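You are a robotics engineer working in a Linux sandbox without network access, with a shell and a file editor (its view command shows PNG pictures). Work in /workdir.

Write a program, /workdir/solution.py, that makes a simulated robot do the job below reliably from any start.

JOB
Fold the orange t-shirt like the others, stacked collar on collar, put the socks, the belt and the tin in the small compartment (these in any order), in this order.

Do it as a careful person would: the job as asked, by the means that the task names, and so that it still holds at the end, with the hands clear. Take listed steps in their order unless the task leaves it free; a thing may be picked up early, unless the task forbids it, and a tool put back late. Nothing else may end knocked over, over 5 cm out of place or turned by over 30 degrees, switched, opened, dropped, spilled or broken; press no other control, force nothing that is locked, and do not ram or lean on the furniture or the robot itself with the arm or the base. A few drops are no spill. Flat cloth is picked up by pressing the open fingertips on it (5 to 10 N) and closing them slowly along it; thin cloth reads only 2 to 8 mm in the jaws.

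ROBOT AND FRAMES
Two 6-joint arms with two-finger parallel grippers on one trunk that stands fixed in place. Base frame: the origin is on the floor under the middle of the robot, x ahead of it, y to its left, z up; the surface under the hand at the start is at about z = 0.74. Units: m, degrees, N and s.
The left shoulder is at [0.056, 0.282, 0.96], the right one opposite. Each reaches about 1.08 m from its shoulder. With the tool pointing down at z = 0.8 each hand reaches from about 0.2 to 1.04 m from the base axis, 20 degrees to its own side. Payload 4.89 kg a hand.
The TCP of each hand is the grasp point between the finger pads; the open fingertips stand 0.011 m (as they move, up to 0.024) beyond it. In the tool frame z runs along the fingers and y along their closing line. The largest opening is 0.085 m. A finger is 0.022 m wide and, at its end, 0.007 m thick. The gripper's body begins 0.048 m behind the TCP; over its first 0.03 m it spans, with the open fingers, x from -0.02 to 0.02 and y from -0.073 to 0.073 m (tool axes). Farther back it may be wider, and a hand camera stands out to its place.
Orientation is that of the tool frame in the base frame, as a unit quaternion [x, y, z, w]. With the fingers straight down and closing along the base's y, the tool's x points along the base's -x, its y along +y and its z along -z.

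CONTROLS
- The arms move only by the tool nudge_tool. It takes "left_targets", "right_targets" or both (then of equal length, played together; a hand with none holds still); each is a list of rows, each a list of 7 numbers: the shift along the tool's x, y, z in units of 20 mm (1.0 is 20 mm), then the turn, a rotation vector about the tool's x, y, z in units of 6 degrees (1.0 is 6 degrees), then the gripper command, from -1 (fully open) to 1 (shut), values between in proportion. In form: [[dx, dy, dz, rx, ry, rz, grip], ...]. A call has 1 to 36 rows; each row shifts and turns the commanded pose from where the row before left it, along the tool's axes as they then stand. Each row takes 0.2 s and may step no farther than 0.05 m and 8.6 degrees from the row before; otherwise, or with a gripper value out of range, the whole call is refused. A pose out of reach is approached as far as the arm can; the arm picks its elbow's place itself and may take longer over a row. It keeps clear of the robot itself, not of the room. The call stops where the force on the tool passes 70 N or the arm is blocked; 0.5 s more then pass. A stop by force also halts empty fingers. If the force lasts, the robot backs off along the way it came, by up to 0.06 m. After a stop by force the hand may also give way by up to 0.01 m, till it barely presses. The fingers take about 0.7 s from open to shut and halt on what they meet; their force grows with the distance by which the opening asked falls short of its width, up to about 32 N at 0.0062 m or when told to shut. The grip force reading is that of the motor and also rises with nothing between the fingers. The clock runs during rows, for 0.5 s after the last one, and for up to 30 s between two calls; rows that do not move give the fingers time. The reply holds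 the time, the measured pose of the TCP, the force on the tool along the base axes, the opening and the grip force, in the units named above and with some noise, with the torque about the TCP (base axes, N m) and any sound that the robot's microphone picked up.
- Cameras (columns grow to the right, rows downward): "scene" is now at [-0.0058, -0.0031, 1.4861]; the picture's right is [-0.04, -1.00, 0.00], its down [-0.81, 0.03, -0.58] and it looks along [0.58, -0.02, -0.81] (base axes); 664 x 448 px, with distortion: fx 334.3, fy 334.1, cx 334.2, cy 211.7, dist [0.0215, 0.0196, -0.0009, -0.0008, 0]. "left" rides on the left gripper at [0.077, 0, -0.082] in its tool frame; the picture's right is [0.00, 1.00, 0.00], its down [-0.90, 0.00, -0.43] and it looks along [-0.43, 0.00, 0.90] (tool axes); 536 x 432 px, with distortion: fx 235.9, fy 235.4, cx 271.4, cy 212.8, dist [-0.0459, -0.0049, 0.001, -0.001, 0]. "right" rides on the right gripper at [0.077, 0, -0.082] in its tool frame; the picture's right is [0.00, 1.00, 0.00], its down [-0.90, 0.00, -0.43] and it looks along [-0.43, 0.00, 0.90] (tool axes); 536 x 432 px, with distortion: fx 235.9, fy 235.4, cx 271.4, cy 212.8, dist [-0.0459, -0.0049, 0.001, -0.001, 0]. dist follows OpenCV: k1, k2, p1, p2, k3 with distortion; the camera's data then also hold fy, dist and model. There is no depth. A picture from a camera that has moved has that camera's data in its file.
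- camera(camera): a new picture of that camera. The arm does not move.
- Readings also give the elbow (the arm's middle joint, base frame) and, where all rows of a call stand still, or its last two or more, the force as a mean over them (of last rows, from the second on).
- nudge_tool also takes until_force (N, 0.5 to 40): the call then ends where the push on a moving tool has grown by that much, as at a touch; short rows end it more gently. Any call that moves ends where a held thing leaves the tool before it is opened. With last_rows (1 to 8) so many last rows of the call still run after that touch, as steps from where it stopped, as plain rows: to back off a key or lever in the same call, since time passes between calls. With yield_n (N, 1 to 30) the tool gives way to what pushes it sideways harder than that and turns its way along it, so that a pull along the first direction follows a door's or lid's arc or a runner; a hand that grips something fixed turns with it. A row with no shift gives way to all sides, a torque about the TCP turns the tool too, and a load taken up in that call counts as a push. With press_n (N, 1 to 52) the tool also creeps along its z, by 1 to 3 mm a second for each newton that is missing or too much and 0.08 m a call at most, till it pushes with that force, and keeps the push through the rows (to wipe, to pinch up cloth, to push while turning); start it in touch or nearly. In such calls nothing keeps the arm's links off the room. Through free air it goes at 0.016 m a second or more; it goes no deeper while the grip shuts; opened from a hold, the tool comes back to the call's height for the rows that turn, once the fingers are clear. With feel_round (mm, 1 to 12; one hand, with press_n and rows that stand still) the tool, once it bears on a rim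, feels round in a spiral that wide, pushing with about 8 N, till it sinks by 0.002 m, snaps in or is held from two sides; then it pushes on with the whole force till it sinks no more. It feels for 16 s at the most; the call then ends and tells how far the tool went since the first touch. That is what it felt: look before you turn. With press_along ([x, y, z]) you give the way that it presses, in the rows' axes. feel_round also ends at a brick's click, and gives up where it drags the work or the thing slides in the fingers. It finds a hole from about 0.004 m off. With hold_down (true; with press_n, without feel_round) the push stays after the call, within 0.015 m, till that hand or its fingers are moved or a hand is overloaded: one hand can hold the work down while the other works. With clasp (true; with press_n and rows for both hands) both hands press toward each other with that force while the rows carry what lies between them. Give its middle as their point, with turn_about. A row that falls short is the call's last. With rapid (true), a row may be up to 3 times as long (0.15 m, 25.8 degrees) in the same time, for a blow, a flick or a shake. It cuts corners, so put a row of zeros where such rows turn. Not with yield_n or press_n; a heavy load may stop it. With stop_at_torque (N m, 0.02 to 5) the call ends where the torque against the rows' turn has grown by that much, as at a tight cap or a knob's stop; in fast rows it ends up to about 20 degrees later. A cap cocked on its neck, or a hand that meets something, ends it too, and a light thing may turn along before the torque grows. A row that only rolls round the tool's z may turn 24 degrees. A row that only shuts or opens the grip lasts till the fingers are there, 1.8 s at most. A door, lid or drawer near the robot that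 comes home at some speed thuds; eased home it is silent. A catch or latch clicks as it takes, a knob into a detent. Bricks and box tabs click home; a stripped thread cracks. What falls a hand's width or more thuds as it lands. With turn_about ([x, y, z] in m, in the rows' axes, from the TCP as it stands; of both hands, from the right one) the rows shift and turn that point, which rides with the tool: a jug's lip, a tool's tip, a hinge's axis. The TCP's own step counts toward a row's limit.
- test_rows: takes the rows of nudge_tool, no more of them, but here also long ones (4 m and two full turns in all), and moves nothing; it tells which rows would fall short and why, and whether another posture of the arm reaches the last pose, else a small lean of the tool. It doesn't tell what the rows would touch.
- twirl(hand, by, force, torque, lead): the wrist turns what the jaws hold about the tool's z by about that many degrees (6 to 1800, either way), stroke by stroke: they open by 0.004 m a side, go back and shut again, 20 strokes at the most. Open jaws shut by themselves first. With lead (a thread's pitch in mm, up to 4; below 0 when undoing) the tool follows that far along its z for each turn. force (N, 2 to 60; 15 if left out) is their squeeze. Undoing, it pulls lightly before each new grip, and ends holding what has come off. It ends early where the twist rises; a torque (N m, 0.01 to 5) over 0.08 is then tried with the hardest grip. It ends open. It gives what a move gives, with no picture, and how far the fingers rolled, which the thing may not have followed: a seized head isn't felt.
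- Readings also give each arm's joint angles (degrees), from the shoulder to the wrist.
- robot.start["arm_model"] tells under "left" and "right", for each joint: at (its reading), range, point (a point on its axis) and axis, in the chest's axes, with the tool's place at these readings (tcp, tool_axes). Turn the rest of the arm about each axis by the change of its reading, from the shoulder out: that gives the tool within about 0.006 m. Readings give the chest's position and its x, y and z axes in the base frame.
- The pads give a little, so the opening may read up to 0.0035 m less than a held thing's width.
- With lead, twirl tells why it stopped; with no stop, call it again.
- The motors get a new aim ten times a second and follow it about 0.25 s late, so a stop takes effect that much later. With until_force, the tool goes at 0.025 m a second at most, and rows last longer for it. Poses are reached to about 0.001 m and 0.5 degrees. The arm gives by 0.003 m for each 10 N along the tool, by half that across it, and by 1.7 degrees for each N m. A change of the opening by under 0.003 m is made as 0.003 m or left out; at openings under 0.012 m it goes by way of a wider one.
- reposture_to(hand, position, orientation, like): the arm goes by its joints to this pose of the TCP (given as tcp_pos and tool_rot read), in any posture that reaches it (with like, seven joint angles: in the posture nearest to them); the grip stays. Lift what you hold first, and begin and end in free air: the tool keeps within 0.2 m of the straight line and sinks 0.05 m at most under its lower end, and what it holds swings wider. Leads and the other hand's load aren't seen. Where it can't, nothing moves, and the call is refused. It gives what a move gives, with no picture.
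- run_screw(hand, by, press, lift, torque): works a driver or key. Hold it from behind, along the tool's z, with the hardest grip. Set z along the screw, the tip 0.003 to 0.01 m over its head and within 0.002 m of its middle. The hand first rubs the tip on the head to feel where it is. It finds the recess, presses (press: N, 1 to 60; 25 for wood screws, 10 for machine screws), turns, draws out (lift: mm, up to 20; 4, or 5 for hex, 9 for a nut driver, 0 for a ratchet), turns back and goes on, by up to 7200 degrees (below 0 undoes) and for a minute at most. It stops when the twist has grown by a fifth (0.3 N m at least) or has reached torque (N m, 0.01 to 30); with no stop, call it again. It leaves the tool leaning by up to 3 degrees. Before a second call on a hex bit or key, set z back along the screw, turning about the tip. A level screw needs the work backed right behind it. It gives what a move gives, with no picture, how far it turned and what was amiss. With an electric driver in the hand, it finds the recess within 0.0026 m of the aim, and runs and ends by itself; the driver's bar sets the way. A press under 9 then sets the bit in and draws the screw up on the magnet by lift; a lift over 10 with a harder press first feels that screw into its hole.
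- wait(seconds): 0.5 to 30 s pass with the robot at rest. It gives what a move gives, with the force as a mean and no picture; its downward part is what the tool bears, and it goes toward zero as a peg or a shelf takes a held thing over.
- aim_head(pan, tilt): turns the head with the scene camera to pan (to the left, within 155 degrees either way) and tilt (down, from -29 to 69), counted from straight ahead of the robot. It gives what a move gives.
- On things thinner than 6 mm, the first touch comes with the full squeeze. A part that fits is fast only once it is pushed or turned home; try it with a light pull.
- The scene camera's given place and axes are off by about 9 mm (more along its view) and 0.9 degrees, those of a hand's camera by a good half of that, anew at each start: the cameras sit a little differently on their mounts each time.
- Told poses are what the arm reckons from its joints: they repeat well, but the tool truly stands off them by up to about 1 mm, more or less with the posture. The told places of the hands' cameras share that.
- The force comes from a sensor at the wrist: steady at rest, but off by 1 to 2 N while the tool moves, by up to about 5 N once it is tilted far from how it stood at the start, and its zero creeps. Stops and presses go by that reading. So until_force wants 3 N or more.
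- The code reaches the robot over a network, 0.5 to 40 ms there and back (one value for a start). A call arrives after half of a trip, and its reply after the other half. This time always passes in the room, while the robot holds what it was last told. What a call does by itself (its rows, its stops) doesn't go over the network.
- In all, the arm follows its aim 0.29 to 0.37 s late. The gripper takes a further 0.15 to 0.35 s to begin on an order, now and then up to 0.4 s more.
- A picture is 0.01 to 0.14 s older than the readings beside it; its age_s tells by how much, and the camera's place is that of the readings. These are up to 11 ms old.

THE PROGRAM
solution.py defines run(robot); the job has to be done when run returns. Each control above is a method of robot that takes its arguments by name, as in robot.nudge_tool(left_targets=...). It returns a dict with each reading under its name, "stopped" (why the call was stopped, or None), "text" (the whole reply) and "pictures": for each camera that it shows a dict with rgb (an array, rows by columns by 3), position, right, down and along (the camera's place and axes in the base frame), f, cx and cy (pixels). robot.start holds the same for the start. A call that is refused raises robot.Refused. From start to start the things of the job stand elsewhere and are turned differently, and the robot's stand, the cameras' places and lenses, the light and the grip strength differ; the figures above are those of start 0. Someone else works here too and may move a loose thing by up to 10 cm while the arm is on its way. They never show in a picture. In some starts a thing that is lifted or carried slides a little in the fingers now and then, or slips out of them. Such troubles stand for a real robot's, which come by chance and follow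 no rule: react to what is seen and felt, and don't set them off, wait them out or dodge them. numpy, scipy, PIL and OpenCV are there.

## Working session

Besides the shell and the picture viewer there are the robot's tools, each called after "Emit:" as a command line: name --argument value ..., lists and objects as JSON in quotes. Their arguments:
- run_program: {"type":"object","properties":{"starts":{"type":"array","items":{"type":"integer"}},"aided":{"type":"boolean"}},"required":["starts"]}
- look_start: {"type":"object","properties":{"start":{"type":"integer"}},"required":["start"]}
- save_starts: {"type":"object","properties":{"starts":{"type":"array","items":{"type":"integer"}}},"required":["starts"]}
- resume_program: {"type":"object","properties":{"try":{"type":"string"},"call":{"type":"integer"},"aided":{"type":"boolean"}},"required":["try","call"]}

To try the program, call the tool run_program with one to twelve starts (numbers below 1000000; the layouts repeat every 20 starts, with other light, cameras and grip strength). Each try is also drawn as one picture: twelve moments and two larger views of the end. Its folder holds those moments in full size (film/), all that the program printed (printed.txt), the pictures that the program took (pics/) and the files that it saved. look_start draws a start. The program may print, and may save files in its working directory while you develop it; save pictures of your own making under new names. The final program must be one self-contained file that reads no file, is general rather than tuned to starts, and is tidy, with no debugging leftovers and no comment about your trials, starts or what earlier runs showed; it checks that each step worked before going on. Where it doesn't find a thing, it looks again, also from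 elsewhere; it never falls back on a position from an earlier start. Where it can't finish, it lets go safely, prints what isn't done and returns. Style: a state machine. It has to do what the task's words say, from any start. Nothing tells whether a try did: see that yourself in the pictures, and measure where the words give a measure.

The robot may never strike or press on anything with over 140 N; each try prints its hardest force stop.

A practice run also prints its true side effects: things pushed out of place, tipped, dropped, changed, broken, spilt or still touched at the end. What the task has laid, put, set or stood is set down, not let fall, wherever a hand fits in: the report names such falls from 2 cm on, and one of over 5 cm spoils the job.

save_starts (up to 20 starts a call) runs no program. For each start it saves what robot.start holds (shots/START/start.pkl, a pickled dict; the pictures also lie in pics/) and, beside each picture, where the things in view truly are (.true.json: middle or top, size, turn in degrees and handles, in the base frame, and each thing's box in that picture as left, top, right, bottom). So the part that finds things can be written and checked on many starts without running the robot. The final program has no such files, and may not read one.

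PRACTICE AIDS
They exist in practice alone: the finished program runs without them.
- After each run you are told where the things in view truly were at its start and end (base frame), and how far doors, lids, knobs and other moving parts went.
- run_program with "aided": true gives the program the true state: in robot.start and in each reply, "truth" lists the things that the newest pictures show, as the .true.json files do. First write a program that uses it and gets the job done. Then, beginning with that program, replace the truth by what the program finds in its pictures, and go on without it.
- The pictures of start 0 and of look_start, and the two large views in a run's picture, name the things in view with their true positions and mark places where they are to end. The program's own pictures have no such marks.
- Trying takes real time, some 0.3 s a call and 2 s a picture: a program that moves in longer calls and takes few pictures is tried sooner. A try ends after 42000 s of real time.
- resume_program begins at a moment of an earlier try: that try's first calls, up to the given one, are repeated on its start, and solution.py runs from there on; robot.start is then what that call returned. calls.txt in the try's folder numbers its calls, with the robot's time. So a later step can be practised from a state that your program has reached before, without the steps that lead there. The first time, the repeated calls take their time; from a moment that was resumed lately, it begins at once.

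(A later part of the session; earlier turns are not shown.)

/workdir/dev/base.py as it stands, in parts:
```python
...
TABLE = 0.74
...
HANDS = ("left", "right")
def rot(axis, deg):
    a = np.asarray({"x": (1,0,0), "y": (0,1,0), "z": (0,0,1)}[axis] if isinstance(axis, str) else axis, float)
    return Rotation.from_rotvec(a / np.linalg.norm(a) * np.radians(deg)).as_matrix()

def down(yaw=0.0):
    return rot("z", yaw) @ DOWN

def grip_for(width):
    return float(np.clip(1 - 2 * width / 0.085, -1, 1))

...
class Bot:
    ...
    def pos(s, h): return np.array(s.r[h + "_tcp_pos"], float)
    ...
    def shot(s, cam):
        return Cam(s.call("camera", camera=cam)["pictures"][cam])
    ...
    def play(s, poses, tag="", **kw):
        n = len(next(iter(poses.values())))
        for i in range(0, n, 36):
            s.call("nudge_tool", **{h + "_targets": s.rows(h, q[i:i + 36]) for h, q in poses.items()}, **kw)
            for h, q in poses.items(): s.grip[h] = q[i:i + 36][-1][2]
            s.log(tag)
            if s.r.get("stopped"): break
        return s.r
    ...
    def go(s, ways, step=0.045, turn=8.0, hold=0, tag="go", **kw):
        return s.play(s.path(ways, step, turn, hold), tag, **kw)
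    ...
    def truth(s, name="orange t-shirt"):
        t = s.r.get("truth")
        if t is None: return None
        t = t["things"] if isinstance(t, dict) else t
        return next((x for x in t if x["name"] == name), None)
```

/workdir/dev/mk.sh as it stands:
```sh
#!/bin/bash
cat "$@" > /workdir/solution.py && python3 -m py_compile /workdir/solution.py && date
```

```bash
cd /workdir/dev && cat > common.py <<'EOF'

def reach(w):
    s = (0.037 - (0.0425 - w / 2)) / 0.0575
    return 0.011 + 0.0575 * (np.sqrt(1 - s * s) - np.cos(np.radians(40)))

def unit(a):
    return np.array([np.cos(np.radians(a)), np.sin(np.radians(a))])

def ang(v):
    return float(np.degrees(np.arctan2(v[1], v[0])))

def near(a, ref, period=360.0):
    return (a - ref + period / 2) % period - period / 2 + ref

def lean(d, deg):
    """turns a downward tool so that its fingers point toward the horizontal direction d"""
    return rot((d[1], -d[0], 0), deg)

def at_tip(xy, h, R, w=0.004):
    return np.array([xy[0], xy[1], TABLE + h]) - R[:, 2] * reach(w)

RES = 0.005
def px(P): return np.stack([(0.85 - P[..., 1]) / RES, (1.25 - P[..., 0]) / RES], -1)
def rect(t):
    u = unit(t['yaw']); v = np.array([-u[1], u[0]]); c = np.array(t['centre'][:2]); s = t['size']
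    return np.array([c + i * u * s[0] / 2 + j * v * s[1] / 2 for i, j in ((1, 1), (1, -1), (-1, -1), (-1, 1))])
def true_room(b):
    c = np.array(b.truth()["centre"][:2]); o = np.round((c - [0.43, -0.04]) / 0.05) * 0.05
    m = np.zeros((230, 340), np.uint8)
    cv2.fillPoly(m, [np.int32(px(np.array([[0.17, -0.53], [1.0, -0.53], [1.0, 0.73], [0.17, 0.73]]) + o))], 1)
    for n, g in (('gift box', 0), ('pressing basket', 0.03), ('extras tray', 0)):
        t = b.truth(n)
        if t: cv2.fillPoly(m, [np.int32(px(rect({**t, "size": np.array(t["size"]) + 2 * g})))], 0)
    return (cv2.distanceTransform(m, cv2.DIST_L2, 5) - cv2.distanceTransform(1 - m, cv2.DIST_L2, 5)) * RES
def dense(P, step=0.02):
    E = np.vstack([np.linspace(a, b, int(np.linalg.norm(b - a) / step) + 1, endpoint=False) for a, b in zip(P, np.roll(P, -1, 0))])
    c = P.mean(0)
    return np.vstack([E, c + (E[::2] - c) * 0.5])
def place(D, P, yaws, xmax):
    P = dense(P); out = []
    X, Y = np.meshgrid(np.arange(0.2, xmax, 0.01), np.arange(-0.4, 0.3, 0.01)); C = np.stack([X.ravel(), Y.ravel()], 1)
    for a in yaws:
        q = np.int32(np.round(px(C[:, None] + P @ rot('z', a)[:2, :2].T)))
        s = D[np.clip(q[..., 1], 0, 229), np.clip(q[..., 0], 0, 339)].min(1); k = s.argmax(); out.append((s[k], a, C[k]))
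    return max(out, key=lambda o: o[0])
def sym(h):
    h = np.array(h); return np.vstack([h, h[::-1] * [1, -1]])
EOF
cat > e4.py <<'EOF'

W = 0.036
def tell(b, tag):
    t = b.truth()
    print("TRUTH", tag, t and {k: t[k] for k in t if k != "name"}, flush=True)
    return t

def pinch(b, spots, h0=0.004, w=W):
    """spots: {hand: (xy, R)}"""
    b.go({h: [(at_tip(p, 0.10, R, w), R, grip_for(w))] for h, (p, R) in spots.items()}, step=0.07, turn=16, rapid=True, tag="over")
    b.go({h: [(at_tip(p, h0 + 0.02, R, w), R), (at_tip(p, h0 + 0.004, R, w), R)] for h, (p, R) in spots.items()}, tag="near")
    g0 = grip_for(w); poses = {}
    for h, (p, R) in spots.items():
        q = b.pos(h); z = R[:, 2]; x = R[:, 0]
        poses[h] = [(q + z * 0.003, R, g0), (q + z * 0.006, R, g0), (q + z * 0.006, R, g0)]
        for i in range(4):
            poses[h].append((q + z * 0.006 + x * 0.0003 * ((i + 1) % 2), R, g0 + (1 - g0) * (i + 1) / 4))
        poses[h] += [(q + z * 0.006, R, 1.0)]
    b.play(poses, "pinch", press_n=6)

def release(b, away, w=0.03):
    poses = {}
    for h, d in away.items():
        q, R = b.pos(h), b.R(h); g = grip_for(w); up = np.array([0, 0, 1.0]); d = np.array([d[0], d[1], 0])
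        poses[h] = [(q + up * 0.0005, R, g), (q + up * 0.001, R, g), (q + up * 0.002, R, g), (q + up * 0.006 + d * 0.005, R, g), (q + up * 0.02 + d * 0.015, R, g), (q + up * 0.05 + d * 0.03, R, g), (q + up * 0.09 + d * 0.03, R, g)]
    b.play(poses, "release")

def look(b, c, phi, tag, gap=0.16):
    e = unit(phi)
    b.go({"left": [([*(c + e * gap), 1.07], down(near(phi - 180, -90)), -1)], "right": [([*(c - e * gap), 1.07], down(near(phi, 90)), -1)]}, step=0.07, turn=16, rapid=True, tag="view")
    for cam in ("left", "right", "scene"): b.shot(cam)
    return tell(b, tag)

def own(t): return np.array(t["own_corners"])[:, :2]

def run(robot):
    import os
    st = int(os.getcwd().split("start")[-1])
    #        lay1 dirs, hem pinch, drag2, tilt2, fold tilt, fold arc
    V = {0: ((0,), "long", 0.04, 30, 30, 0.8), 3: ((180,), "long", 0.08, 0, 0, 0.8), 8: ((0,), "across", 0.04, 0, 30, 0.6), 11: ((180,), "diag", 0.04, 30, 45, 0.8),
         5: ((90, -90), "long", 0.0, 45, 45, 0.6), 6: ((90, -90), "across", 0.08, 30, 0, 0.6), 14: ((90,), "long", 0.04, 45, 30, 0.9), 15: ((-90,), "long", 0.08, 30, 45, 0.9),
         19: ((90, -90), "diag", 0.04, 0, 30, 0.7), 7: ((90,), "across", 0.0, 0, 45, 0.7), 4: ((-90,), "long", 0.04, 30, 0, 0.9), 13: ((90, -90), "long", 0.12, 30, 30, 0.7)}
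    dirs, style, drag2, tilt2, ftilt, arc = V[st]
    print("variant", V[st])
    b = Bot(robot)
    D = true_room(b)
    t = tell(b, "start"); c = np.array(t["centre"])[:2]
    S = sorted(own(t)[2:], key=lambda p: -p[1])
    phi = ang(S[0] - S[1])
    # ---- first hang
    spots = {}
    for h, p in zip(HANDS, S):
        u = (p - c) / np.linalg.norm(p - c)
        spots[h] = (p - u * 0.008, down(near(ang(u) - 90, 0, 180)))
    pinch(b, spots, h0=0.006)
    yaws = [d + e for d in dirs for e in ((-30, -20, -10, 0, 10, 20, 30) if abs(d) != 90 else (-5, 0, 5))]
    s, a, c1 = place(D, sym([[-0.17, 0.18], [0.08, 0.17], [0.10, 0.22], [0.16, 0.22]]), yaws, c[0] + 0.1)
    print("lay1", s, a, c1)
    d = unit(a); phi1 = near(a + 90, 125, 180); e = unit(phi1)
    R1 = down(phi1 - 90)
    sgn = {"left": 1, "right": -1}
    b.go({h: [(b.pos(h) + [0, 0, 0.05],), (at_tip(c1 - d * 0.15 + sgn[h] * e * 0.185, 0.36, R1), R1)] for h in HANDS}, tag="lift1", hold=1)
    b.shot("scene"); tell(b, "hang1")
    b.go({h: [(at_tip(c1 - d * 0.14 + sgn[h] * e * 0.19, 0.30, R1), R1), (at_tip(c1 + d * 0.14 + sgn[h] * e * 0.19, 0.015, R1), R1)] for h in HANDS}, tag="lay1")
    release(b, {h: sgn[h] * e for h in HANDS}, 0.04)
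    t = look(b, c1, phi1, "laid1")
    # ---- second hang, by the hem
    P = own(t); phi2 = near(ang(P[0] - P[1]), 90); e = unit(phi2); mid = (P[0] + P[1]) / 2
    n = unit(phi2 + 90); n = n if n @ (np.array(t["centre"][:2]) - mid) > 0 else -n
    print("phi2", phi2, "hem", np.linalg.norm(P[0] - P[1]))
    if not -25 < phi2 < 205: return
    spots = {}; rel = {}
    for h, p in zip(HANDS, P[:2]):
        i = -sgn[h] * e; base = phi2 - 180 if h == "left" else phi2
        if style == "long": q, yaw = p + n * 0.010 + i * 0.014, base
        elif style == "across": q, yaw = p + n * 0.014 + i * 0.010, phi2 - 90
        else: q, yaw = p + (n + i) * 0.012, near(ang(n + i) - 90, (base + phi2 - 90) / 2, 180)
        spots[h] = (q, down(yaw)); rel[h] = yaw - phi2
    gap = np.linalg.norm(spots["left"][0] - spots["right"][0]) / 2
    pinch(b, spots)
    s, a, c2 = place(D, sym([[0, 0.06], [0.03, 0.155], [0.07, 0.24], [0.15, 0.205], [0.14, 0.155], [0.41, 0.165]]) - [0.2, 0], range(-10, 36, 5), c[0] + 0.08)
    print("lay2", s, a, c2)
    d = unit(a); e2 = unit(a + 90); top = c2 - d * 0.2; L = 0.385
    gap2 = max(gap, 0.137)
    ways = {h: [(b.pos(h) + [0, 0, 0.04],)] for h in HANDS}
    for k in (1 / 3, 2 / 3, 1.0):
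        ph = phi2 + (a + 90 - phi2) * k; m = mid + (top - d * drag2 * 0.5 + d * 0.02 - mid) * k
        for h in HANDS:
            R = down(ph + rel[h]); ways[h].append((at_tip(m + sgn[h] * unit(ph) * (gap + (gap2 - gap) * k), 0.04 + 0.42 * k ** 0.6, R), R))
    b.go(ways, tag="lift2", hold=3)
    b.shot("scene"); tell(b, "hang2")
    ways = {}
    for h in HANDS:
        R = down(a + 90 + rel[h]); Rt = lean(-d, tilt2) @ R; o = sgn[h] * e2 * gap2
        ways[h] = [(at_tip(top - d * drag2 * 0.5 + d * 0.04 + o, L + 0.01, R), R), (at_tip(top + d * (L - 0.04 + drag2 * 0.3) + o, 0.04, Rt), Rt), (at_tip(top + d * (L + drag2 * 0.3) + o, 0.010, Rt), Rt)]
    b.go(ways, tag="lay2")
    release(b, {h: d for h in HANDS})
    t = look(b, c2, a + 90, "laid2")
    # ---- side folds
    P = own(t); neck = np.array(t["neck"][:2]); mid = (P[0] + P[1]) / 2
    a = ang(mid - neck); d = unit(a); e = unit(a + 90)
    print("shape", np.round((P - neck) @ np.array([d, e]).T, 3))
    HALF = 0.088
    for side, ih, isl in ((1, 0, 3), (-1, 1, 2)):
        P = own(t); o = e * side
        R = down(a)
        vs = (P[isl] - neck) @ o
        pts = {"left": P[ih] - d * 0.016 - o * 0.008, "right": P[isl] + d * 0.02 - o * 0.016}
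        pinch(b, {h: (p, R) for h, p in pts.items()})
        poses = {h: [] for h in HANDS}; N = 10
        for h, p in pts.items():
            v = (p - neck) @ o; r = v - W / 2 - HALF; foot = p - o * (v - HALF)
            for k in range(1, N + 1):
                th = np.pi * k / N; Rk = lean(o, ftilt * k / N) @ R
                poses[h].append((at_tip(foot + o * (r * np.cos(th) + W / 2 * max(0, 1 - k / 3) + 0.006 * k / N), 0.005 + 0.009 * k / N + arc * r * np.sin(th), Rk), Rk, 1.0))
        b.play(poses, "fold")
        b.shot("scene")
        release(b, {h: -o for h in HANDS}, 0.026)
        t = look(b, neck + d * 0.2, a + 90 if side < 0 else a + 50, f"side{side}")
    # ---- half fold
    neck = np.array(t["neck"][:2])
    Rs = {"left": down(a - 90), "right": down(a + 90)}
    pts = {h: neck + sgn[h] * e * 0.07 + d * 0.010 for h in HANDS}
    pinch(b, {h: (pts[h], Rs[h]) for h in HANDS}, h0=0.008)
    poses = {h: [] for h in HANDS}; N = 14; r = 0.21 - 0.028
    for h in HANDS:
        foot = pts[h] + d * 0.2
        for k in range(1, N + 1):
            th = np.pi * k / N; Rk = lean(-d, ftilt * k / N) @ Rs[h]
            poses[h].append((at_tip(foot - d * (r * np.cos(th) + W / 2 * max(0, 1 - k / 3) + 0.01 * k / N), 0.008 + 0.016 * k / N + arc * r * np.sin(th), Rk), Rk, 1.0))
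    b.play(poses, "half")
    b.shot("scene")
    release(b, {h: d for h in HANDS}, 0.03)
    t = look(b, neck + d * 0.3, a + 90, "half", gap=0.10)
EOF
cat > fake.py <<'EOF'
"""kinematic stand-in for the robot: checks rows against the limits, counts time"""
import sys, os, pickle, json, numpy as np, importlib.util
from scipy.spatial.transform import Rotation
class Refused(Exception): pass
class Fake:
    Refused = Refused
    def __init__(s, st, truths=None):
        s.start = pickle.load(open(f'/workdir/shots/{st}/start.pkl','rb'))
        s.start['truth'] = json.load(open(f'/workdir/shots/{st}/pics/000_scene.true.json'))['things']
        s.r = dict(s.start); s.truths = truths; s.nlook = 0
    def nudge_tool(s, left_targets=None, right_targets=None, rapid=False, **kw):
        k = 3 if rapid else 1
        if left_targets and right_targets: assert len(left_targets) == len(right_targets)
        for h, rows in (('left', left_targets), ('right', right_targets)):
            if not rows: continue
            assert len(rows) <= 36
            p = np.array(s.r[h+'_tcp_pos']); R = Rotation.from_quat(s.r[h+'_tool_rot'])
            for r in rows:
                r = np.array(r)
                assert np.linalg.norm(r[:3])*0.02 <= 0.05*k and np.linalg.norm(r[3:6])*6 <= 8.6*k and abs(r[6]) <= 1, (h, r)
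                p = p + R.apply(r[:3]*0.02); R = R*Rotation.from_rotvec(r[3:6]*6, degrees=True)
            s.r[h+'_tcp_pos'] = list(p); s.r[h+'_tool_rot'] = list(R.as_quat()); s.r[h+'_grip_width'] = max(0.004, (1-r[6])/2*0.085); n = len(rows)
        s.r['time_s'] += n*0.2+0.5
        return dict(s.r)
    def camera(s, camera):
        if camera == 'left' and s.truths:
            s.truths(s, s.nlook); s.nlook += 1
        return dict(s.r)
    def aim_head(s, **kw): return dict(s.r)
    def wait(s, seconds): s.r['time_s'] += seconds; return dict(s.r)
def load(path='/workdir/solution.py'):
    sp = importlib.util.spec_from_file_location('sol', path); m = importlib.util.module_from_spec(sp); sp.loader.exec_module(m); return m
EOF
./mk.sh base.py common.py e4.py
cat > t4.py <<'EOF'
from fake import *
m=load()
def tr(s,n):
    t=[x for x in s.r['truth'] if x['name']=='orange t-shirt'][0]
    if n==0: t.update(own_corners=[[.65,.05,.74],[.35,.05,.74],[.3,-.2,.74],[.7,-.2,.74]],centre=[.5,-.1,.74])
    else: t.update(own_corners=[[.66,.11,.74],[.66,-.2,.74],[.32,-.29,.74],[.32,.19,.74]],centre=[.45,-.05,.74],neck=[.25,-.05,.74])
for st in map(int,sys.argv[1:]):
    os.makedirs(f'/tmp/x_start{st}',exist_ok=True); os.chdir(f'/tmp/x_start{st}')
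    m.run(Fake(st,tr))
EOF
python3 t4.py 14 | grep -v TRUTH | cut -c1-150; python3 t4.py 0 3 8 11 5 6 15 19 7 4 13 | grep -E "^lay|variant"
```

```text
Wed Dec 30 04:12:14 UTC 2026
variant ((90,), 'long', 0.04, 45, 30, 0.9)
[  1 t=1.5 real=0] over stop=None | l [0.431 0.016 0.863] F[0. 0. 0.] w=36.0 | r [ 0.526 -0.144  0.863] F[0. 0. 0.] w=36.0
[  2 t=2.6 real=0] near stop=None | l [0.431 0.016 0.773] F[0. 0. 0.] w=36.0 | r [ 0.526 -0.144  0.773] F[0. 0. 0.] w=36.0
[  3 t=4.7 real=0] pinch stop=None | l [0.431 0.016 0.767] F[0. 0. 0.] w=4.0 | r [ 0.526 -0.144  0.767] F[0. 0. 0.] w=4.0
lay1 0.026968999 95 [ 0.48 -0.01]
[  4 t=7.6 real=0] lift1 stop=None | l [ 0.309 -0.176  1.124] F[0. 0. 0.] w=4.0 | r [ 0.677 -0.143  1.124] F[0. 0. 0.] w=4.0
[  6 t=10.3 real=0] lay1 stop=None | l [0.279 0.113 0.779] F[0. 0. 0.] w=4.0 | r [0.657 0.146 0.779] F[0. 0. 0.] w=4.0
[  7 t=12.2 real=0] release stop=None | l [0.249 0.11  0.869] F[0. 0. 0.] w=40.0 | r [0.687 0.149 0.869] F[0. 0. 0.] w=40.0
[  8 t=13.9 real=0] view stop=None | l [ 0.321 -0.024  1.07 ] F[0. 0. 0.] w=85.0 | r [0.639 0.004 1.07 ] F[0. 0. 0.] w=85.0
phi2 0.0 hem 0.30000000000000004
[ 12 t=16.6 real=0] over stop=None | l [0.636 0.04  0.863] F[0. 0. 0.] w=36.0 | r [0.364 0.04  0.863] F[0. 0. 0.] w=36.0
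[ 13 t=17.7 real=0] near stop=None | l [0.636 0.04  0.771] F[0. 0. 0.] w=36.0 | r [0.364 0.04  0.771] F[0. 0. 0.] w=36.0
[ 14 t=19.8 real=0] pinch stop=None | l [0.636 0.04  0.765] F[0. 0. 0.] w=4.0 | r [0.364 0.04  0.765] F[0. 0. 0.] w=4.0
lay2 0.035984498 10 [ 0.46 -0.03]
[ 15 t=24.3 real=0] lift2 stop=None | l [0.239 0.07  1.224] F[0. 0. 0.] w=4.0 | r [ 0.287 -0.2    1.224] F[0. 0. 0.] w=4.0
[ 17 t=28.0 real=0] lay2 stop=None | l [0.647 0.142 0.767] F[0. 0. 0.] w=4.0 | r [ 0.695 -0.128  0.767] F[0. 0. 0.] w=4.0
[ 18 t=29.9 real=0] release stop=None | l [0.677 0.147 0.857] F[0. 0. 0.] w=30.0 | r [ 0.724 -0.123  0.857] F[0. 0. 0.] w=30.0
[ 19 t=31.4 real=0] view stop=None | l [0.432 0.128 1.07 ] F[0. 0. 0.] w=85.0 | r [ 0.488 -0.188  1.07 ] F[0. 0. 0.] w=85.0
shape [[ 0.412  0.155]
 [ 0.408 -0.155]
 [ 0.067 -0.241]
 [ 0.073  0.239]]
[ 23 t=33.3 real=0] over stop=None | l [0.644 0.102 0.863] F[0. 0. 0.] w=36.0 | r [0.34  0.174 0.863] F[0. 0. 0.] w=36.0
[ 24 t=34.4 real=0] near stop=None | l [0.644 0.102 0.771] F[0. 0. 0.] w=36.0 | r [0.34  0.174 0.771] F[0. 0. 0.] w=36.0
[ 25 t=36.5 real=0] pinch stop=None | l [0.644 0.102 0.765] F[0. 0. 0.] w=4.0 | r [0.34  0.174 0.765] F[0. 0. 0.] w=4.0
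[ 26 t=39.0 real=0] fold stop=None | l [ 0.645 -0.004  0.775] F[0. 0. 0.] w=4.0 | r [ 0.343 -0.084  0.775] F[0. 0. 0.] w=4.0
[ 28 t=40.9 real=0] release stop=None | l [ 0.646 -0.034  0.865] F[0. 0. 0.] w=26.0 | r [ 0.344 -0.114  0.865] F[0. 0. 0.] w=26.0
[ 29 t=43.2 real=0] view stop=None | l [0.551 0.076 1.07 ] F[0. 0. 0.] w=85.0 | r [ 0.349 -0.171  1.07 ] F[0. 0. 0.] w=85.0
[ 33 t=45.5 real=0] over stop=None | l [ 0.644 -0.192  0.863] F[0. 0. 0.] w=36.0 | r [ 0.34  -0.274  0.863] F[0. 0. 0.] w=36.0
[ 34 t=46.6 real=0] near stop=None | l [ 0.644 -0.192  0.771] F[0. 0. 0.] w=36.0 | r [ 0.34  -0.274  0.771] F[0. 0. 0.] w=36.0
[ 35 t=48.7 real=0] pinch stop=None | l [ 0.644 -0.192  0.765] F[0. 0. 0.] w=4.0 | r [ 0.34  -0.274  0.765] F[0. 0. 0.] w=4.0
[ 36 t=51.2 real=0] fold stop=None | l [ 0.643 -0.086  0.775] F[0. 0. 0.] w=4.0 | r [ 0.337 -0.012  0.775] F[0. 0. 0.] w=4.0
[ 38 t=53.1 real=0] release stop=None | l [ 0.642 -0.056  0.865] F[0. 0. 0.] w=26.0 | r [0.336 0.018 0.865] F[0. 0. 0.] w=26.0
[ 39 t=54.8 real=0] view stop=None | l [0.448 0.112 1.07 ] F[0. 0. 0.] w=85.0 | r [ 0.452 -0.208  1.07 ] F[0. 0. 0.] w=85.0
[ 43 t=56.3 real=0] over stop=None | l [0.259 0.02  0.863] F[0. 0. 0.] w=36.0 | r [ 0.261 -0.12   0.863] F[0. 0. 0.] w=36.0
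[ 44 t=57.4 real=0] near stop=None | l [0.259 0.02  0.775] F[0. 0. 0.] w=36.0 | r [ 0.261 -0.12   0.775] F[0. 0. 0.] w=36.0
[ 45 t=59.5 real=0] pinch stop=None | l [0.259 0.02  0.769] F[0. 0. 0.] w=4.0 | r [ 0.261 -0.12   0.769] F[0. 0. 0.] w=4.0
[ 46 t=62.8 real=0] half stop=None | l [0.643 0.025 0.785] F[0. 0. 0.] w=4.0 | r [ 0.645 -0.115  0.785] F[0. 0. 0.] w=4.0
[ 48 t=64.7 real=0] release stop=None | l [0.673 0.025 0.875] F[0. 0. 0.] w=30.0 | r [ 0.675 -0.115  0.875] F[0. 0. 0.] w=30.0
[ 49 t=66.0 real=0] view stop=None | l [0.549 0.054 1.07 ] F[0. 0. 0.] w=85.0 | r [ 0.551 -0.146  1.07 ] F[0. 0. 0.] w=85.0
variant ((0,), 'long', 0.04, 30, 30, 0.8)
lay1 0.031969 0 [ 0.38 -0.02]
lay2 0.052984495 15 [ 0.43 -0.05]
variant ((180,), 'long', 0.08, 0, 0, 0.8)
lay1 0.035 180 [ 0.36 -0.08]
lay2 0.044999998 20 [ 0.43 -0.01]
variant ((0,), 'across', 0.04, 0, 30, 0.6)
lay1 0.024999999 20 [ 0.48 -0.1 ]
lay2 0.055 15 [ 0.48 -0.08]
variant ((180,), 'diag', 0.04, 30, 45, 0.8)
lay1 0.005 190 [ 0.52 -0.04]
lay2 0.015 10 [ 0.54 -0.05]
variant ((90, -90), 'long', 0.0, 45, 45, 0.6)
lay1 0.04 -85 [ 0.57 -0.07]
lay2 0.037953496 15 [ 0.57 -0.11]
variant ((90, -90), 'across', 0.08, 30, 0, 0.6)
lay1 0.03 90 [4.20000000e-01 3.33066907e-16]
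lay2 0.024999999 15 [ 0.4  -0.05]
variant ((-90,), 'long', 0.08, 30, 45, 0.9)
lay1 0.045984495 -85 [0.43 0.1 ]
lay2 0.055 25 [0.44 0.08]
variant ((90, -90), 'diag', 0.04, 0, 30, 0.7)
lay1 0.035 -85 [ 0.46 -0.04]
lay2 0.015 0 [ 0.43 -0.05]
variant ((90,), 'across', 0.0, 0, 45, 0.7)
lay1 0.035 90 [ 0.42 -0.11]
lay2 0.03 10 [ 0.43 -0.14]
variant ((-90,), 'long', 0.04, 30, 0, 0.9)
lay1 0.0159845 -85 [0.58 0.02]
lay2 0.005 15 [ 0.48 -0.01]
variant ((90, -90), 'long', 0.12, 30, 30, 0.7)
lay1 0.035 85 [0.57 0.01]
lay2 0.035 -5 [0.56 0.01]
```

```bash
cd /workdir/dev && sed -i 's/t = look(b, c1, phi1, "laid1")/t = look(b, c1, 90, "laid1")/' e4.py && ./mk.sh base.py common.py e4.py && python3 t4.py 14 | tail -1 | cut -c1-100
```

```text
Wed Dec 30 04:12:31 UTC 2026
TRUTH half {'centre': [0.45, -0.05, 0.74], 'corners': [[0.546, -0.172, 0.744], [0.575, -0.128, 0.746
```

Emit:
run_program --starts '[0,3,8,11,5,6,14,15,19,7,4,13]' --aided true

```text
start 0: the program ran to its end; ended at 92 s after 52 calls; force stops 0; side effects: none; picture: runs/006_start0/film.png
truly, at the start (base frame, m): orange t-shirt middle [0.434, -0.057, 0.774], its own corners (two of the hem, then the upper outer ends) [[0.354, -0.064, 0.742], [0.426, -0.053, 0.741], [0.483, -0.154, 0.741], [0.379, 0.019, 0.741]], the middle of its top edge [0.521, -0.08, 0.748], 19% lying open; socks middle [0.668, 0.226, 0.759], turned -63.0 degrees; small compartment top [0.546, 0.36, 0.744], turned -83.0 degrees; belt middle [0.702, 0.16, 0.756], turned -63.0 degrees; tin middle [0.735, 0.094, 0.754], turned -63.0 degrees; pressing basket middle [0.685, -0.382, 0.79], turned 19.0 degrees; folded t-shirt middle [0.374, 0.34, 0.775], turned -83.0 degrees; gift box middle [0.411, 0.345, 0.758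], turned -83.0 degrees; extras tray middle [0.702, 0.16, 0.744], turned -63.0 degrees; folded t-shirt middle [0.377, 0.345, 0.754], turned -84.0 degrees
truly, at the end (base frame, m): orange t-shirt middle [0.546, -0.05, 0.754], its own corners (two of the hem, then the upper outer ends) [[0.62, 0.048, 0.744], [0.682, -0.104, 0.754], [0.547, -0.132, 0.753], [0.484, -0.033, 0.754]], the middle of its top edge [0.644, 0.014, 0.763], 36% lying open; socks middle [0.668, 0.226, 0.759], turned -63.0 degrees; small compartment top [0.546, 0.36, 0.744], turned -83.0 degrees; belt middle [0.702, 0.16, 0.756], turned -63.0 degrees; tin middle [0.735, 0.094, 0.754], turned -63.0 degrees; extras tray middle [0.702, 0.16, 0.744], turned -63.0 degrees; pressing basket middle [0.685, -0.382, 0.79], turned 19.0 degrees; folded t-shirt middle [0.374, 0.34, 0.775], turned -83.0 degrees; gift box middle [0.411, 0.345, 0.758], turned -83.0 degrees; folded t-shirt middle [0.377, 0.345, 0.754], turned -84.0 degrees
 0.771, 'own_corners': [[0.623, 0.05, 0.746], [0.68, -0.117, 0.762], [0.385, -0.233, 0.755], [0.363, -0.125, 0.766]], 'lies_open': 0.7, 'neck': [0.262, -0.145, 0.743]}
[ 33 t=60.8 real=1745] over stop=None | l [ 0.663 -0.116  0.863] F[ 0.4  0.5 -0.6] w=36.3 | r [ 0.397 -0.211  0.863] F[0.7 0.3 0.3] w=36.3
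[ 34 t=62.0 real=1761] near stop=None | l [ 0.662 -0.115  0.772] F[0.3 0.3 0.8] w=36.3 | r [ 0.397 -0.21   0.772] F[0.  0.3 0.4] w=36.3
[ 35 t=65.6 real=1896] pinch stop=None | l [ 0.663 -0.116  0.767] F[-0.3  1.1  6.2] w=4.4 | r [ 0.397 -0.21   0.769] F[0.3 0.1 6.3] w=3.2
[ 36 t=68.2 real=1996] fold stop=None | l [ 0.639 -0.061  0.773] F[-0.8  2.   3.1] w=3.9 | r [ 0.388 -0.189  0.773] F[ 0.7 -1.  -0.8] w=3.2
[ 38 t=70.8 real=2061] release stop=None | l [ 0.627 -0.033  0.862] F[-0.6  2.5  1.1] w=26.0 | r [ 0.375 -0.161  0.863] F[ 0.8 -0.1 -1.1] w=26.5
[ 39 t=72.7 real=2070] view stop=None | l [0.384 0.075 1.071] F[ 0.7 -0.1  0.7] w=85.1 | r [ 0.51  -0.221  1.07 ] F[ 0.8 -0.2 -0.5] w=85.1
TRUTH side-1 {'centre': [0.458, -0.091, 0.748], 'corners': [[0.362, -0.256, 0.75], [0.694, -0.092, 0.742], [0.629, 0.104, 0.745], [0.255, -0.067, 0.75]], 'top_z': 0.777, 'own_corners': [[0.632, 0.047, 0.747], [0.684, -0.092, 0.757], [0.379, -0.215, 0.754], [0.37, -0.132, 0.766]], 'lies_open': 0.62, 'neck': [0.267, -0.151, 0.743]}
[ 43 t=74.3 real=2077] over stop=None | l [ 0.248 -0.081  0.862] F[0.2 0.4 0.3] w=36.3 | r [ 0.304 -0.21   0.862] F[ 0.4 -0.3 -0.4] w=36.3
[ 44 t=75.5 real=2083] near stop=None | l [ 0.249 -0.084  0.775] F[0.  0.1 0.5] w=36.3 | r [ 0.304 -0.212  0.775] F[ 0.6  0.7 -0.8] w=36.3
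[ 45 t=83.4 real=2253] pinch stop=None | l [ 0.249 -0.084  0.767] F[-0.4  0.9  6.2] w=2.3 | r [ 0.305 -0.212  0.766] F[ 0.6 -0.2  5.9] w=2.3
[ 46 t=87.8 real=2355] half stop=None | l [0.601 0.071 0.784] F[ 1.1 -1.3  0. ] w=2.3 | r [ 0.656 -0.058  0.782] F[ 0.2  2.1 -1.1] w=2.3
[ 48 t=90.5 real=2406] release stop=None | l [0.629 0.083 0.874] F[ 1.1 -0.8 -1.1] w=30.4 | r [ 0.683 -0.047  0.873] F[-0.2  2.9 -1.6] w=30.4
[ 49 t=92.0 real=2410] view stop=None | l [0.502 0.06  1.07 ] F[0.2 0.2 0.1] w=85.1 | r [ 0.581 -0.125  1.07 ] F[ 0.2  0.5 -0.2] w=85.1
TRUTH half {'centre': [0.546, -0.05, 0.754], 'corners': [[0.516, -0.195, 0.768], [0.694, -0.108, 0.742], [0.617, 0.105, 0.742], [0.425, 0.011, 0.757]], 'top_z': 0.786, 'own_corners': [[0.62, 0.048, 0.744], [0.682, -0.104, 0.754], [0.547, -0.132, 0.753], [0.484, -0.033, 0.754]], 'lies_open': 0.36, 'neck': [0.644, 0.014, 0.763]}

start 3: the program ran to its end; ended at 87 s after 52 calls; force stops 0; side effects: none; picture: runs/006_start3/film.png
truly, at the start (base frame, m): orange t-shirt middle [0.434, -0.057, 0.774], its own corners (two of the hem, then the upper outer ends) [[0.354, -0.064, 0.742], [0.426, -0.053, 0.741], [0.483, -0.154, 0.741], [0.379, 0.019, 0.741]], the middle of its top edge [0.521, -0.08, 0.748], 19% lying open; socks middle [0.683, 0.214, 0.759], turned 84.0 degrees; small compartment top [0.559, 0.38, 0.744], turned -81.0 degrees; belt middle [0.69, 0.288, 0.756], turned 84.0 degrees; tin middle [0.698, 0.361, 0.754], turned 84.0 degrees; folded t-shirt middle [0.388, 0.353, 0.775], turned -81.0 degrees; gift box middle [0.425, 0.36, 0.758], turned -81.0 degrees; extras tray middle [0.69, 0.288, 0.744], turned 84.0 degrees; folded t-shirt middle [0.391, 0.36, 0.754], turned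 -82.0 degrees; pressing basket middle [0.728, -0.361, 0.79], turned -12.0 degrees
truly, at the end (base frame, m): orange t-shirt middle [0.552, 0.023, 0.755], its own corners (two of the hem, then the upper outer ends) [[0.637, 0.075, 0.751], [0.65, 0.022, 0.755], [0.575, -0.056, 0.75], [0.517, 0.079, 0.749]], the middle of its top edge [0.605, 0.048, 0.776], 25% lying open; socks middle [0.683, 0.214, 0.759], turned 84.0 degrees; small compartment top [0.559, 0.38, 0.744], turned -81.0 degrees; belt middle [0.69, 0.288, 0.756], turned 84.0 degrees; tin middle [0.698, 0.361, 0.754], turned 84.0 degrees; folded t-shirt middle [0.388, 0.353, 0.775], turned -81.0 degrees; gift box middle [0.425, 0.36, 0.758], turned -81.0 degrees; folded t-shirt middle [0.391, 0.36, 0.754], turned -82.0 degrees; extras tray middle [0.69, 0.288, 0.744], turned 84.0 degrees; pressing basket middle [0.728, -0.361, 0.79], turned -12.0 degrees
001, 0.75]], 'top_z': 0.771, 'own_corners': [[0.638, 0.097, 0.755], [0.7, -0.064, 0.747], [0.444, -0.213, 0.747], [0.341, -0.039, 0.764]], 'lies_open': 0.71, 'neck': [0.256, -0.075, 0.744]}
[ 33 t=56.7 real=1749] over stop=None | l [ 0.682 -0.062  0.861] F[-0.2  0.   0.4] w=36.0 | r [ 0.457 -0.191  0.863] F[0.  0.  0.2] w=36.4
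[ 34 t=57.9 real=1766] near stop=None | l [ 0.682 -0.062  0.772] F[-0.2  0.1  0. ] w=36.0 | r [ 0.456 -0.192  0.771] F[0.  0.  0.3] w=36.4
[ 35 t=61.7 real=1907] pinch stop=None | l [ 0.682 -0.062  0.766] F[-0.5  0.4  5.7] w=2.4 | r [ 0.457 -0.191  0.767] F[0.6 0.1 5.9] w=5.6
[ 36 t=64.4 real=2000] fold stop=None | l [0.655 0.004 0.776] F[-0.3  0.1  0.9] w=2.4 | r [ 0.404 -0.058  0.776] F[0.3 0.1 0.8] w=5.6
[ 38 t=66.8 real=2063] release stop=None | l [0.643 0.033 0.866] F[ 0.   0.  -0.7] w=26.4 | r [ 0.393 -0.03   0.866] F[ 0.1 -0.4 -0.5] w=26.4
[ 39 t=68.8 real=2069] view stop=None | l [0.384 0.136 1.07 ] F[-0.5 -0.2 -0.3] w=85.2 | r [ 0.503 -0.16   1.07 ] F[0.2 0.2 0.2] w=85.2
TRUTH side-1 {'centre': [0.448, -0.018, 0.748], 'corners': [[0.305, -0.165, 0.75], [0.688, -0.022, 0.753], [0.627, 0.148, 0.742], [0.239, -0.006, 0.75]], 'top_z': 0.786, 'own_corners': [[0.649, 0.083, 0.752], [0.667, 0.024, 0.756], [0.389, -0.071, 0.75], [0.343, -0.038, 0.762]], 'lies_open': 0.52, 'neck': [0.262, -0.081, 0.744]}
[ 43 t=70.6 real=2076] over stop=None | l [ 0.246 -0.012  0.862] F[ 0.2 -0.5  0.3] w=36.0 | r [ 0.298 -0.143  0.862] F[ 0.7 -0.1  0. ] w=36.0
[ 44 t=71.8 real=2087] near stop=None | l [ 0.246 -0.012  0.775] F[0.5 0.  0.5] w=36.0 | r [ 0.298 -0.142  0.775] F[0.6 0.5 0.1] w=36.0
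[ 45 t=79.6 real=2256] pinch stop=None | l [ 0.246 -0.012  0.768] F[-0.3  0.7  6. ] w=2.4 | r [ 0.299 -0.141  0.768] F[ 1.7 -0.3  6.2] w=7.9
[ 46 t=83.0 real=2330] half stop=None | l [0.59  0.125 0.786] F[0.  0.1 0.9] w=1.9 | r [ 0.642 -0.006  0.786] F[ 0.9 -0.3  2.1] w=3.2
[ 48 t=85.5 real=2381] release stop=None | l [0.619 0.137 0.876] F[ 0.1 -0.2  0. ] w=30.0 | r [0.671 0.005 0.874] F[ 0.1 -0.1  0. ] w=30.4
[ 49 t=86.9 real=2392] view stop=None | l [0.503 0.122 1.069] F[ 0.1  0.  -0.5] w=85.2 | r [ 0.577 -0.063  1.07 ] F[0.1 0.5 0.1] w=85.2
TRUTH half {'centre': [0.552, 0.023, 0.755], 'corners': [[0.494, -0.089, 0.754], [0.669, -0.026, 0.754], [0.616, 0.14, 0.742], [0.438, 0.077, 0.756]], 'top_z': 0.8, 'own_corners': [[0.637, 0.075, 0.751], [0.65, 0.022, 0.755], [0.575, -0.056, 0.75], [0.517, 0.079, 0.749]], 'lies_open': 0.25, 'neck': [0.605, 0.048, 0.776]}

start 8: the program ran to its end; ended at 91 s after 52 calls; force stops 0; side effects: none; picture: runs/006_start8/film.png
truly, at the start (base frame, m): orange t-shirt middle [0.484, -0.057, 0.774], its own corners (two of the hem, then the upper outer ends) [[0.404, -0.064, 0.742], [0.476, -0.053, 0.741], [0.533, -0.154, 0.741], [0.429, 0.019, 0.741]], the middle of its top edge [0.571, -0.08, 0.748], 19% lying open; socks middle [0.751, 0.28, 0.759], turned -91.0 degrees; small compartment top [0.593, 0.31, 0.744], turned -95.0 degrees; belt middle [0.75, 0.206, 0.756], turned -91.0 degrees; tin middle [0.748, 0.132, 0.754], turned -91.0 degrees; pressing basket middle [0.708, -0.455, 0.79], turned -5.0 degrees; folded t-shirt middle [0.42, 0.323, 0.775], turned -94.0 degrees; gift box middle [0.458, 0.321, 0.758], turned -95.0 degrees; folded t-shirt middle [0.421, 0.32, 0.754], turned -95.0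 degrees; extras tray middle [0.75, 0.206, 0.744], turned -91.0 degrees
truly, at the end (base frame, m): orange t-shirt middle [0.597, -0.049, 0.757], its own corners (two of the hem, then the upper outer ends) [[0.619, 0.052, 0.771], [0.68, -0.122, 0.762], [0.567, -0.093, 0.757], [0.59, -0.06, 0.762]], the middle of its top edge [0.67, -0.056, 0.765], 28% lying open; socks middle [0.751, 0.28, 0.759], turned -91.0 degrees; small compartment top [0.593, 0.31, 0.744], turned -95.0 degrees; belt middle [0.75, 0.206, 0.756], turned -91.0 degrees; tin middle [0.748, 0.132, 0.754], turned -91.0 degrees; extras tray middle [0.75, 0.206, 0.744], turned -91.0 degrees; folded t-shirt middle [0.42, 0.323, 0.775], turned -94.0 degrees; gift box middle [0.458, 0.321, 0.758], turned -95.0 degrees; folded t-shirt middle [0.421, 0.32, 0.754], turned -95.0 degrees; pressing basket middle [0.708, -0.455, 0.79], turned -5.0 degrees
91, 'own_corners': [[0.628, 0.045, 0.776], [0.689, -0.15, 0.747], [0.459, -0.307, 0.745], [0.442, -0.109, 0.754]], 'lies_open': 0.66, 'neck': [0.323, -0.123, 0.744]}
[ 33 t=54.3 real=1575] over stop=None | l [ 0.671 -0.147  0.862] F[0.3 0.2 0.2] w=35.6 | r [ 0.474 -0.286  0.863] F[-0.3 -0.2  0.2] w=36.0
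[ 34 t=56.4 real=1615] near stop=None | l [ 0.671 -0.147  0.771] F[0.  0.3 0.2] w=35.6 | r [ 0.474 -0.286  0.77 ] F[-0.7 -0.4 -0.1] w=36.0
[ 35 t=59.6 real=1743] pinch stop=None | l [ 0.67  -0.147  0.767] F[-0.4  0.   6.4] w=3.6 | r [ 0.474 -0.285  0.767] F[-0.8 -0.5  5.6] w=4.0
[ 36 t=62.2 real=1857] fold stop=None | l [ 0.656 -0.098  0.773] F[-1.2 -1.5  1.5] w=3.6 | r [ 0.415 -0.094  0.773] F[0.3 0.  2.5] w=4.0
[ 38 t=64.7 real=1938] release stop=None | l [ 0.647 -0.068  0.862] F[-1.  -1.4 -0.1] w=26.4 | r [ 0.406 -0.065  0.862] F[-0.7  0.2  0.3] w=26.1
[ 39 t=67.4 real=1958] view stop=None | l [0.464 0.082 1.069] F[ 0.6 -0.1 -0.1] w=85.1 | r [ 0.558 -0.223  1.07 ] F[-0.2 -1.2 -0.2] w=85.1
TRUTH side-1 {'centre': [0.51, -0.068, 0.75], 'corners': [[0.365, -0.201, 0.75], [0.703, -0.141, 0.752], [0.658, 0.076, 0.753], [0.33, -0.026, 0.761]], 'top_z': 0.791, 'own_corners': [[0.628, 0.046, 0.775], [0.675, -0.119, 0.765], [0.402, -0.123, 0.764], [0.438, -0.103, 0.746]], 'lies_open': 0.5, 'neck': [0.322, -0.117, 0.746]}
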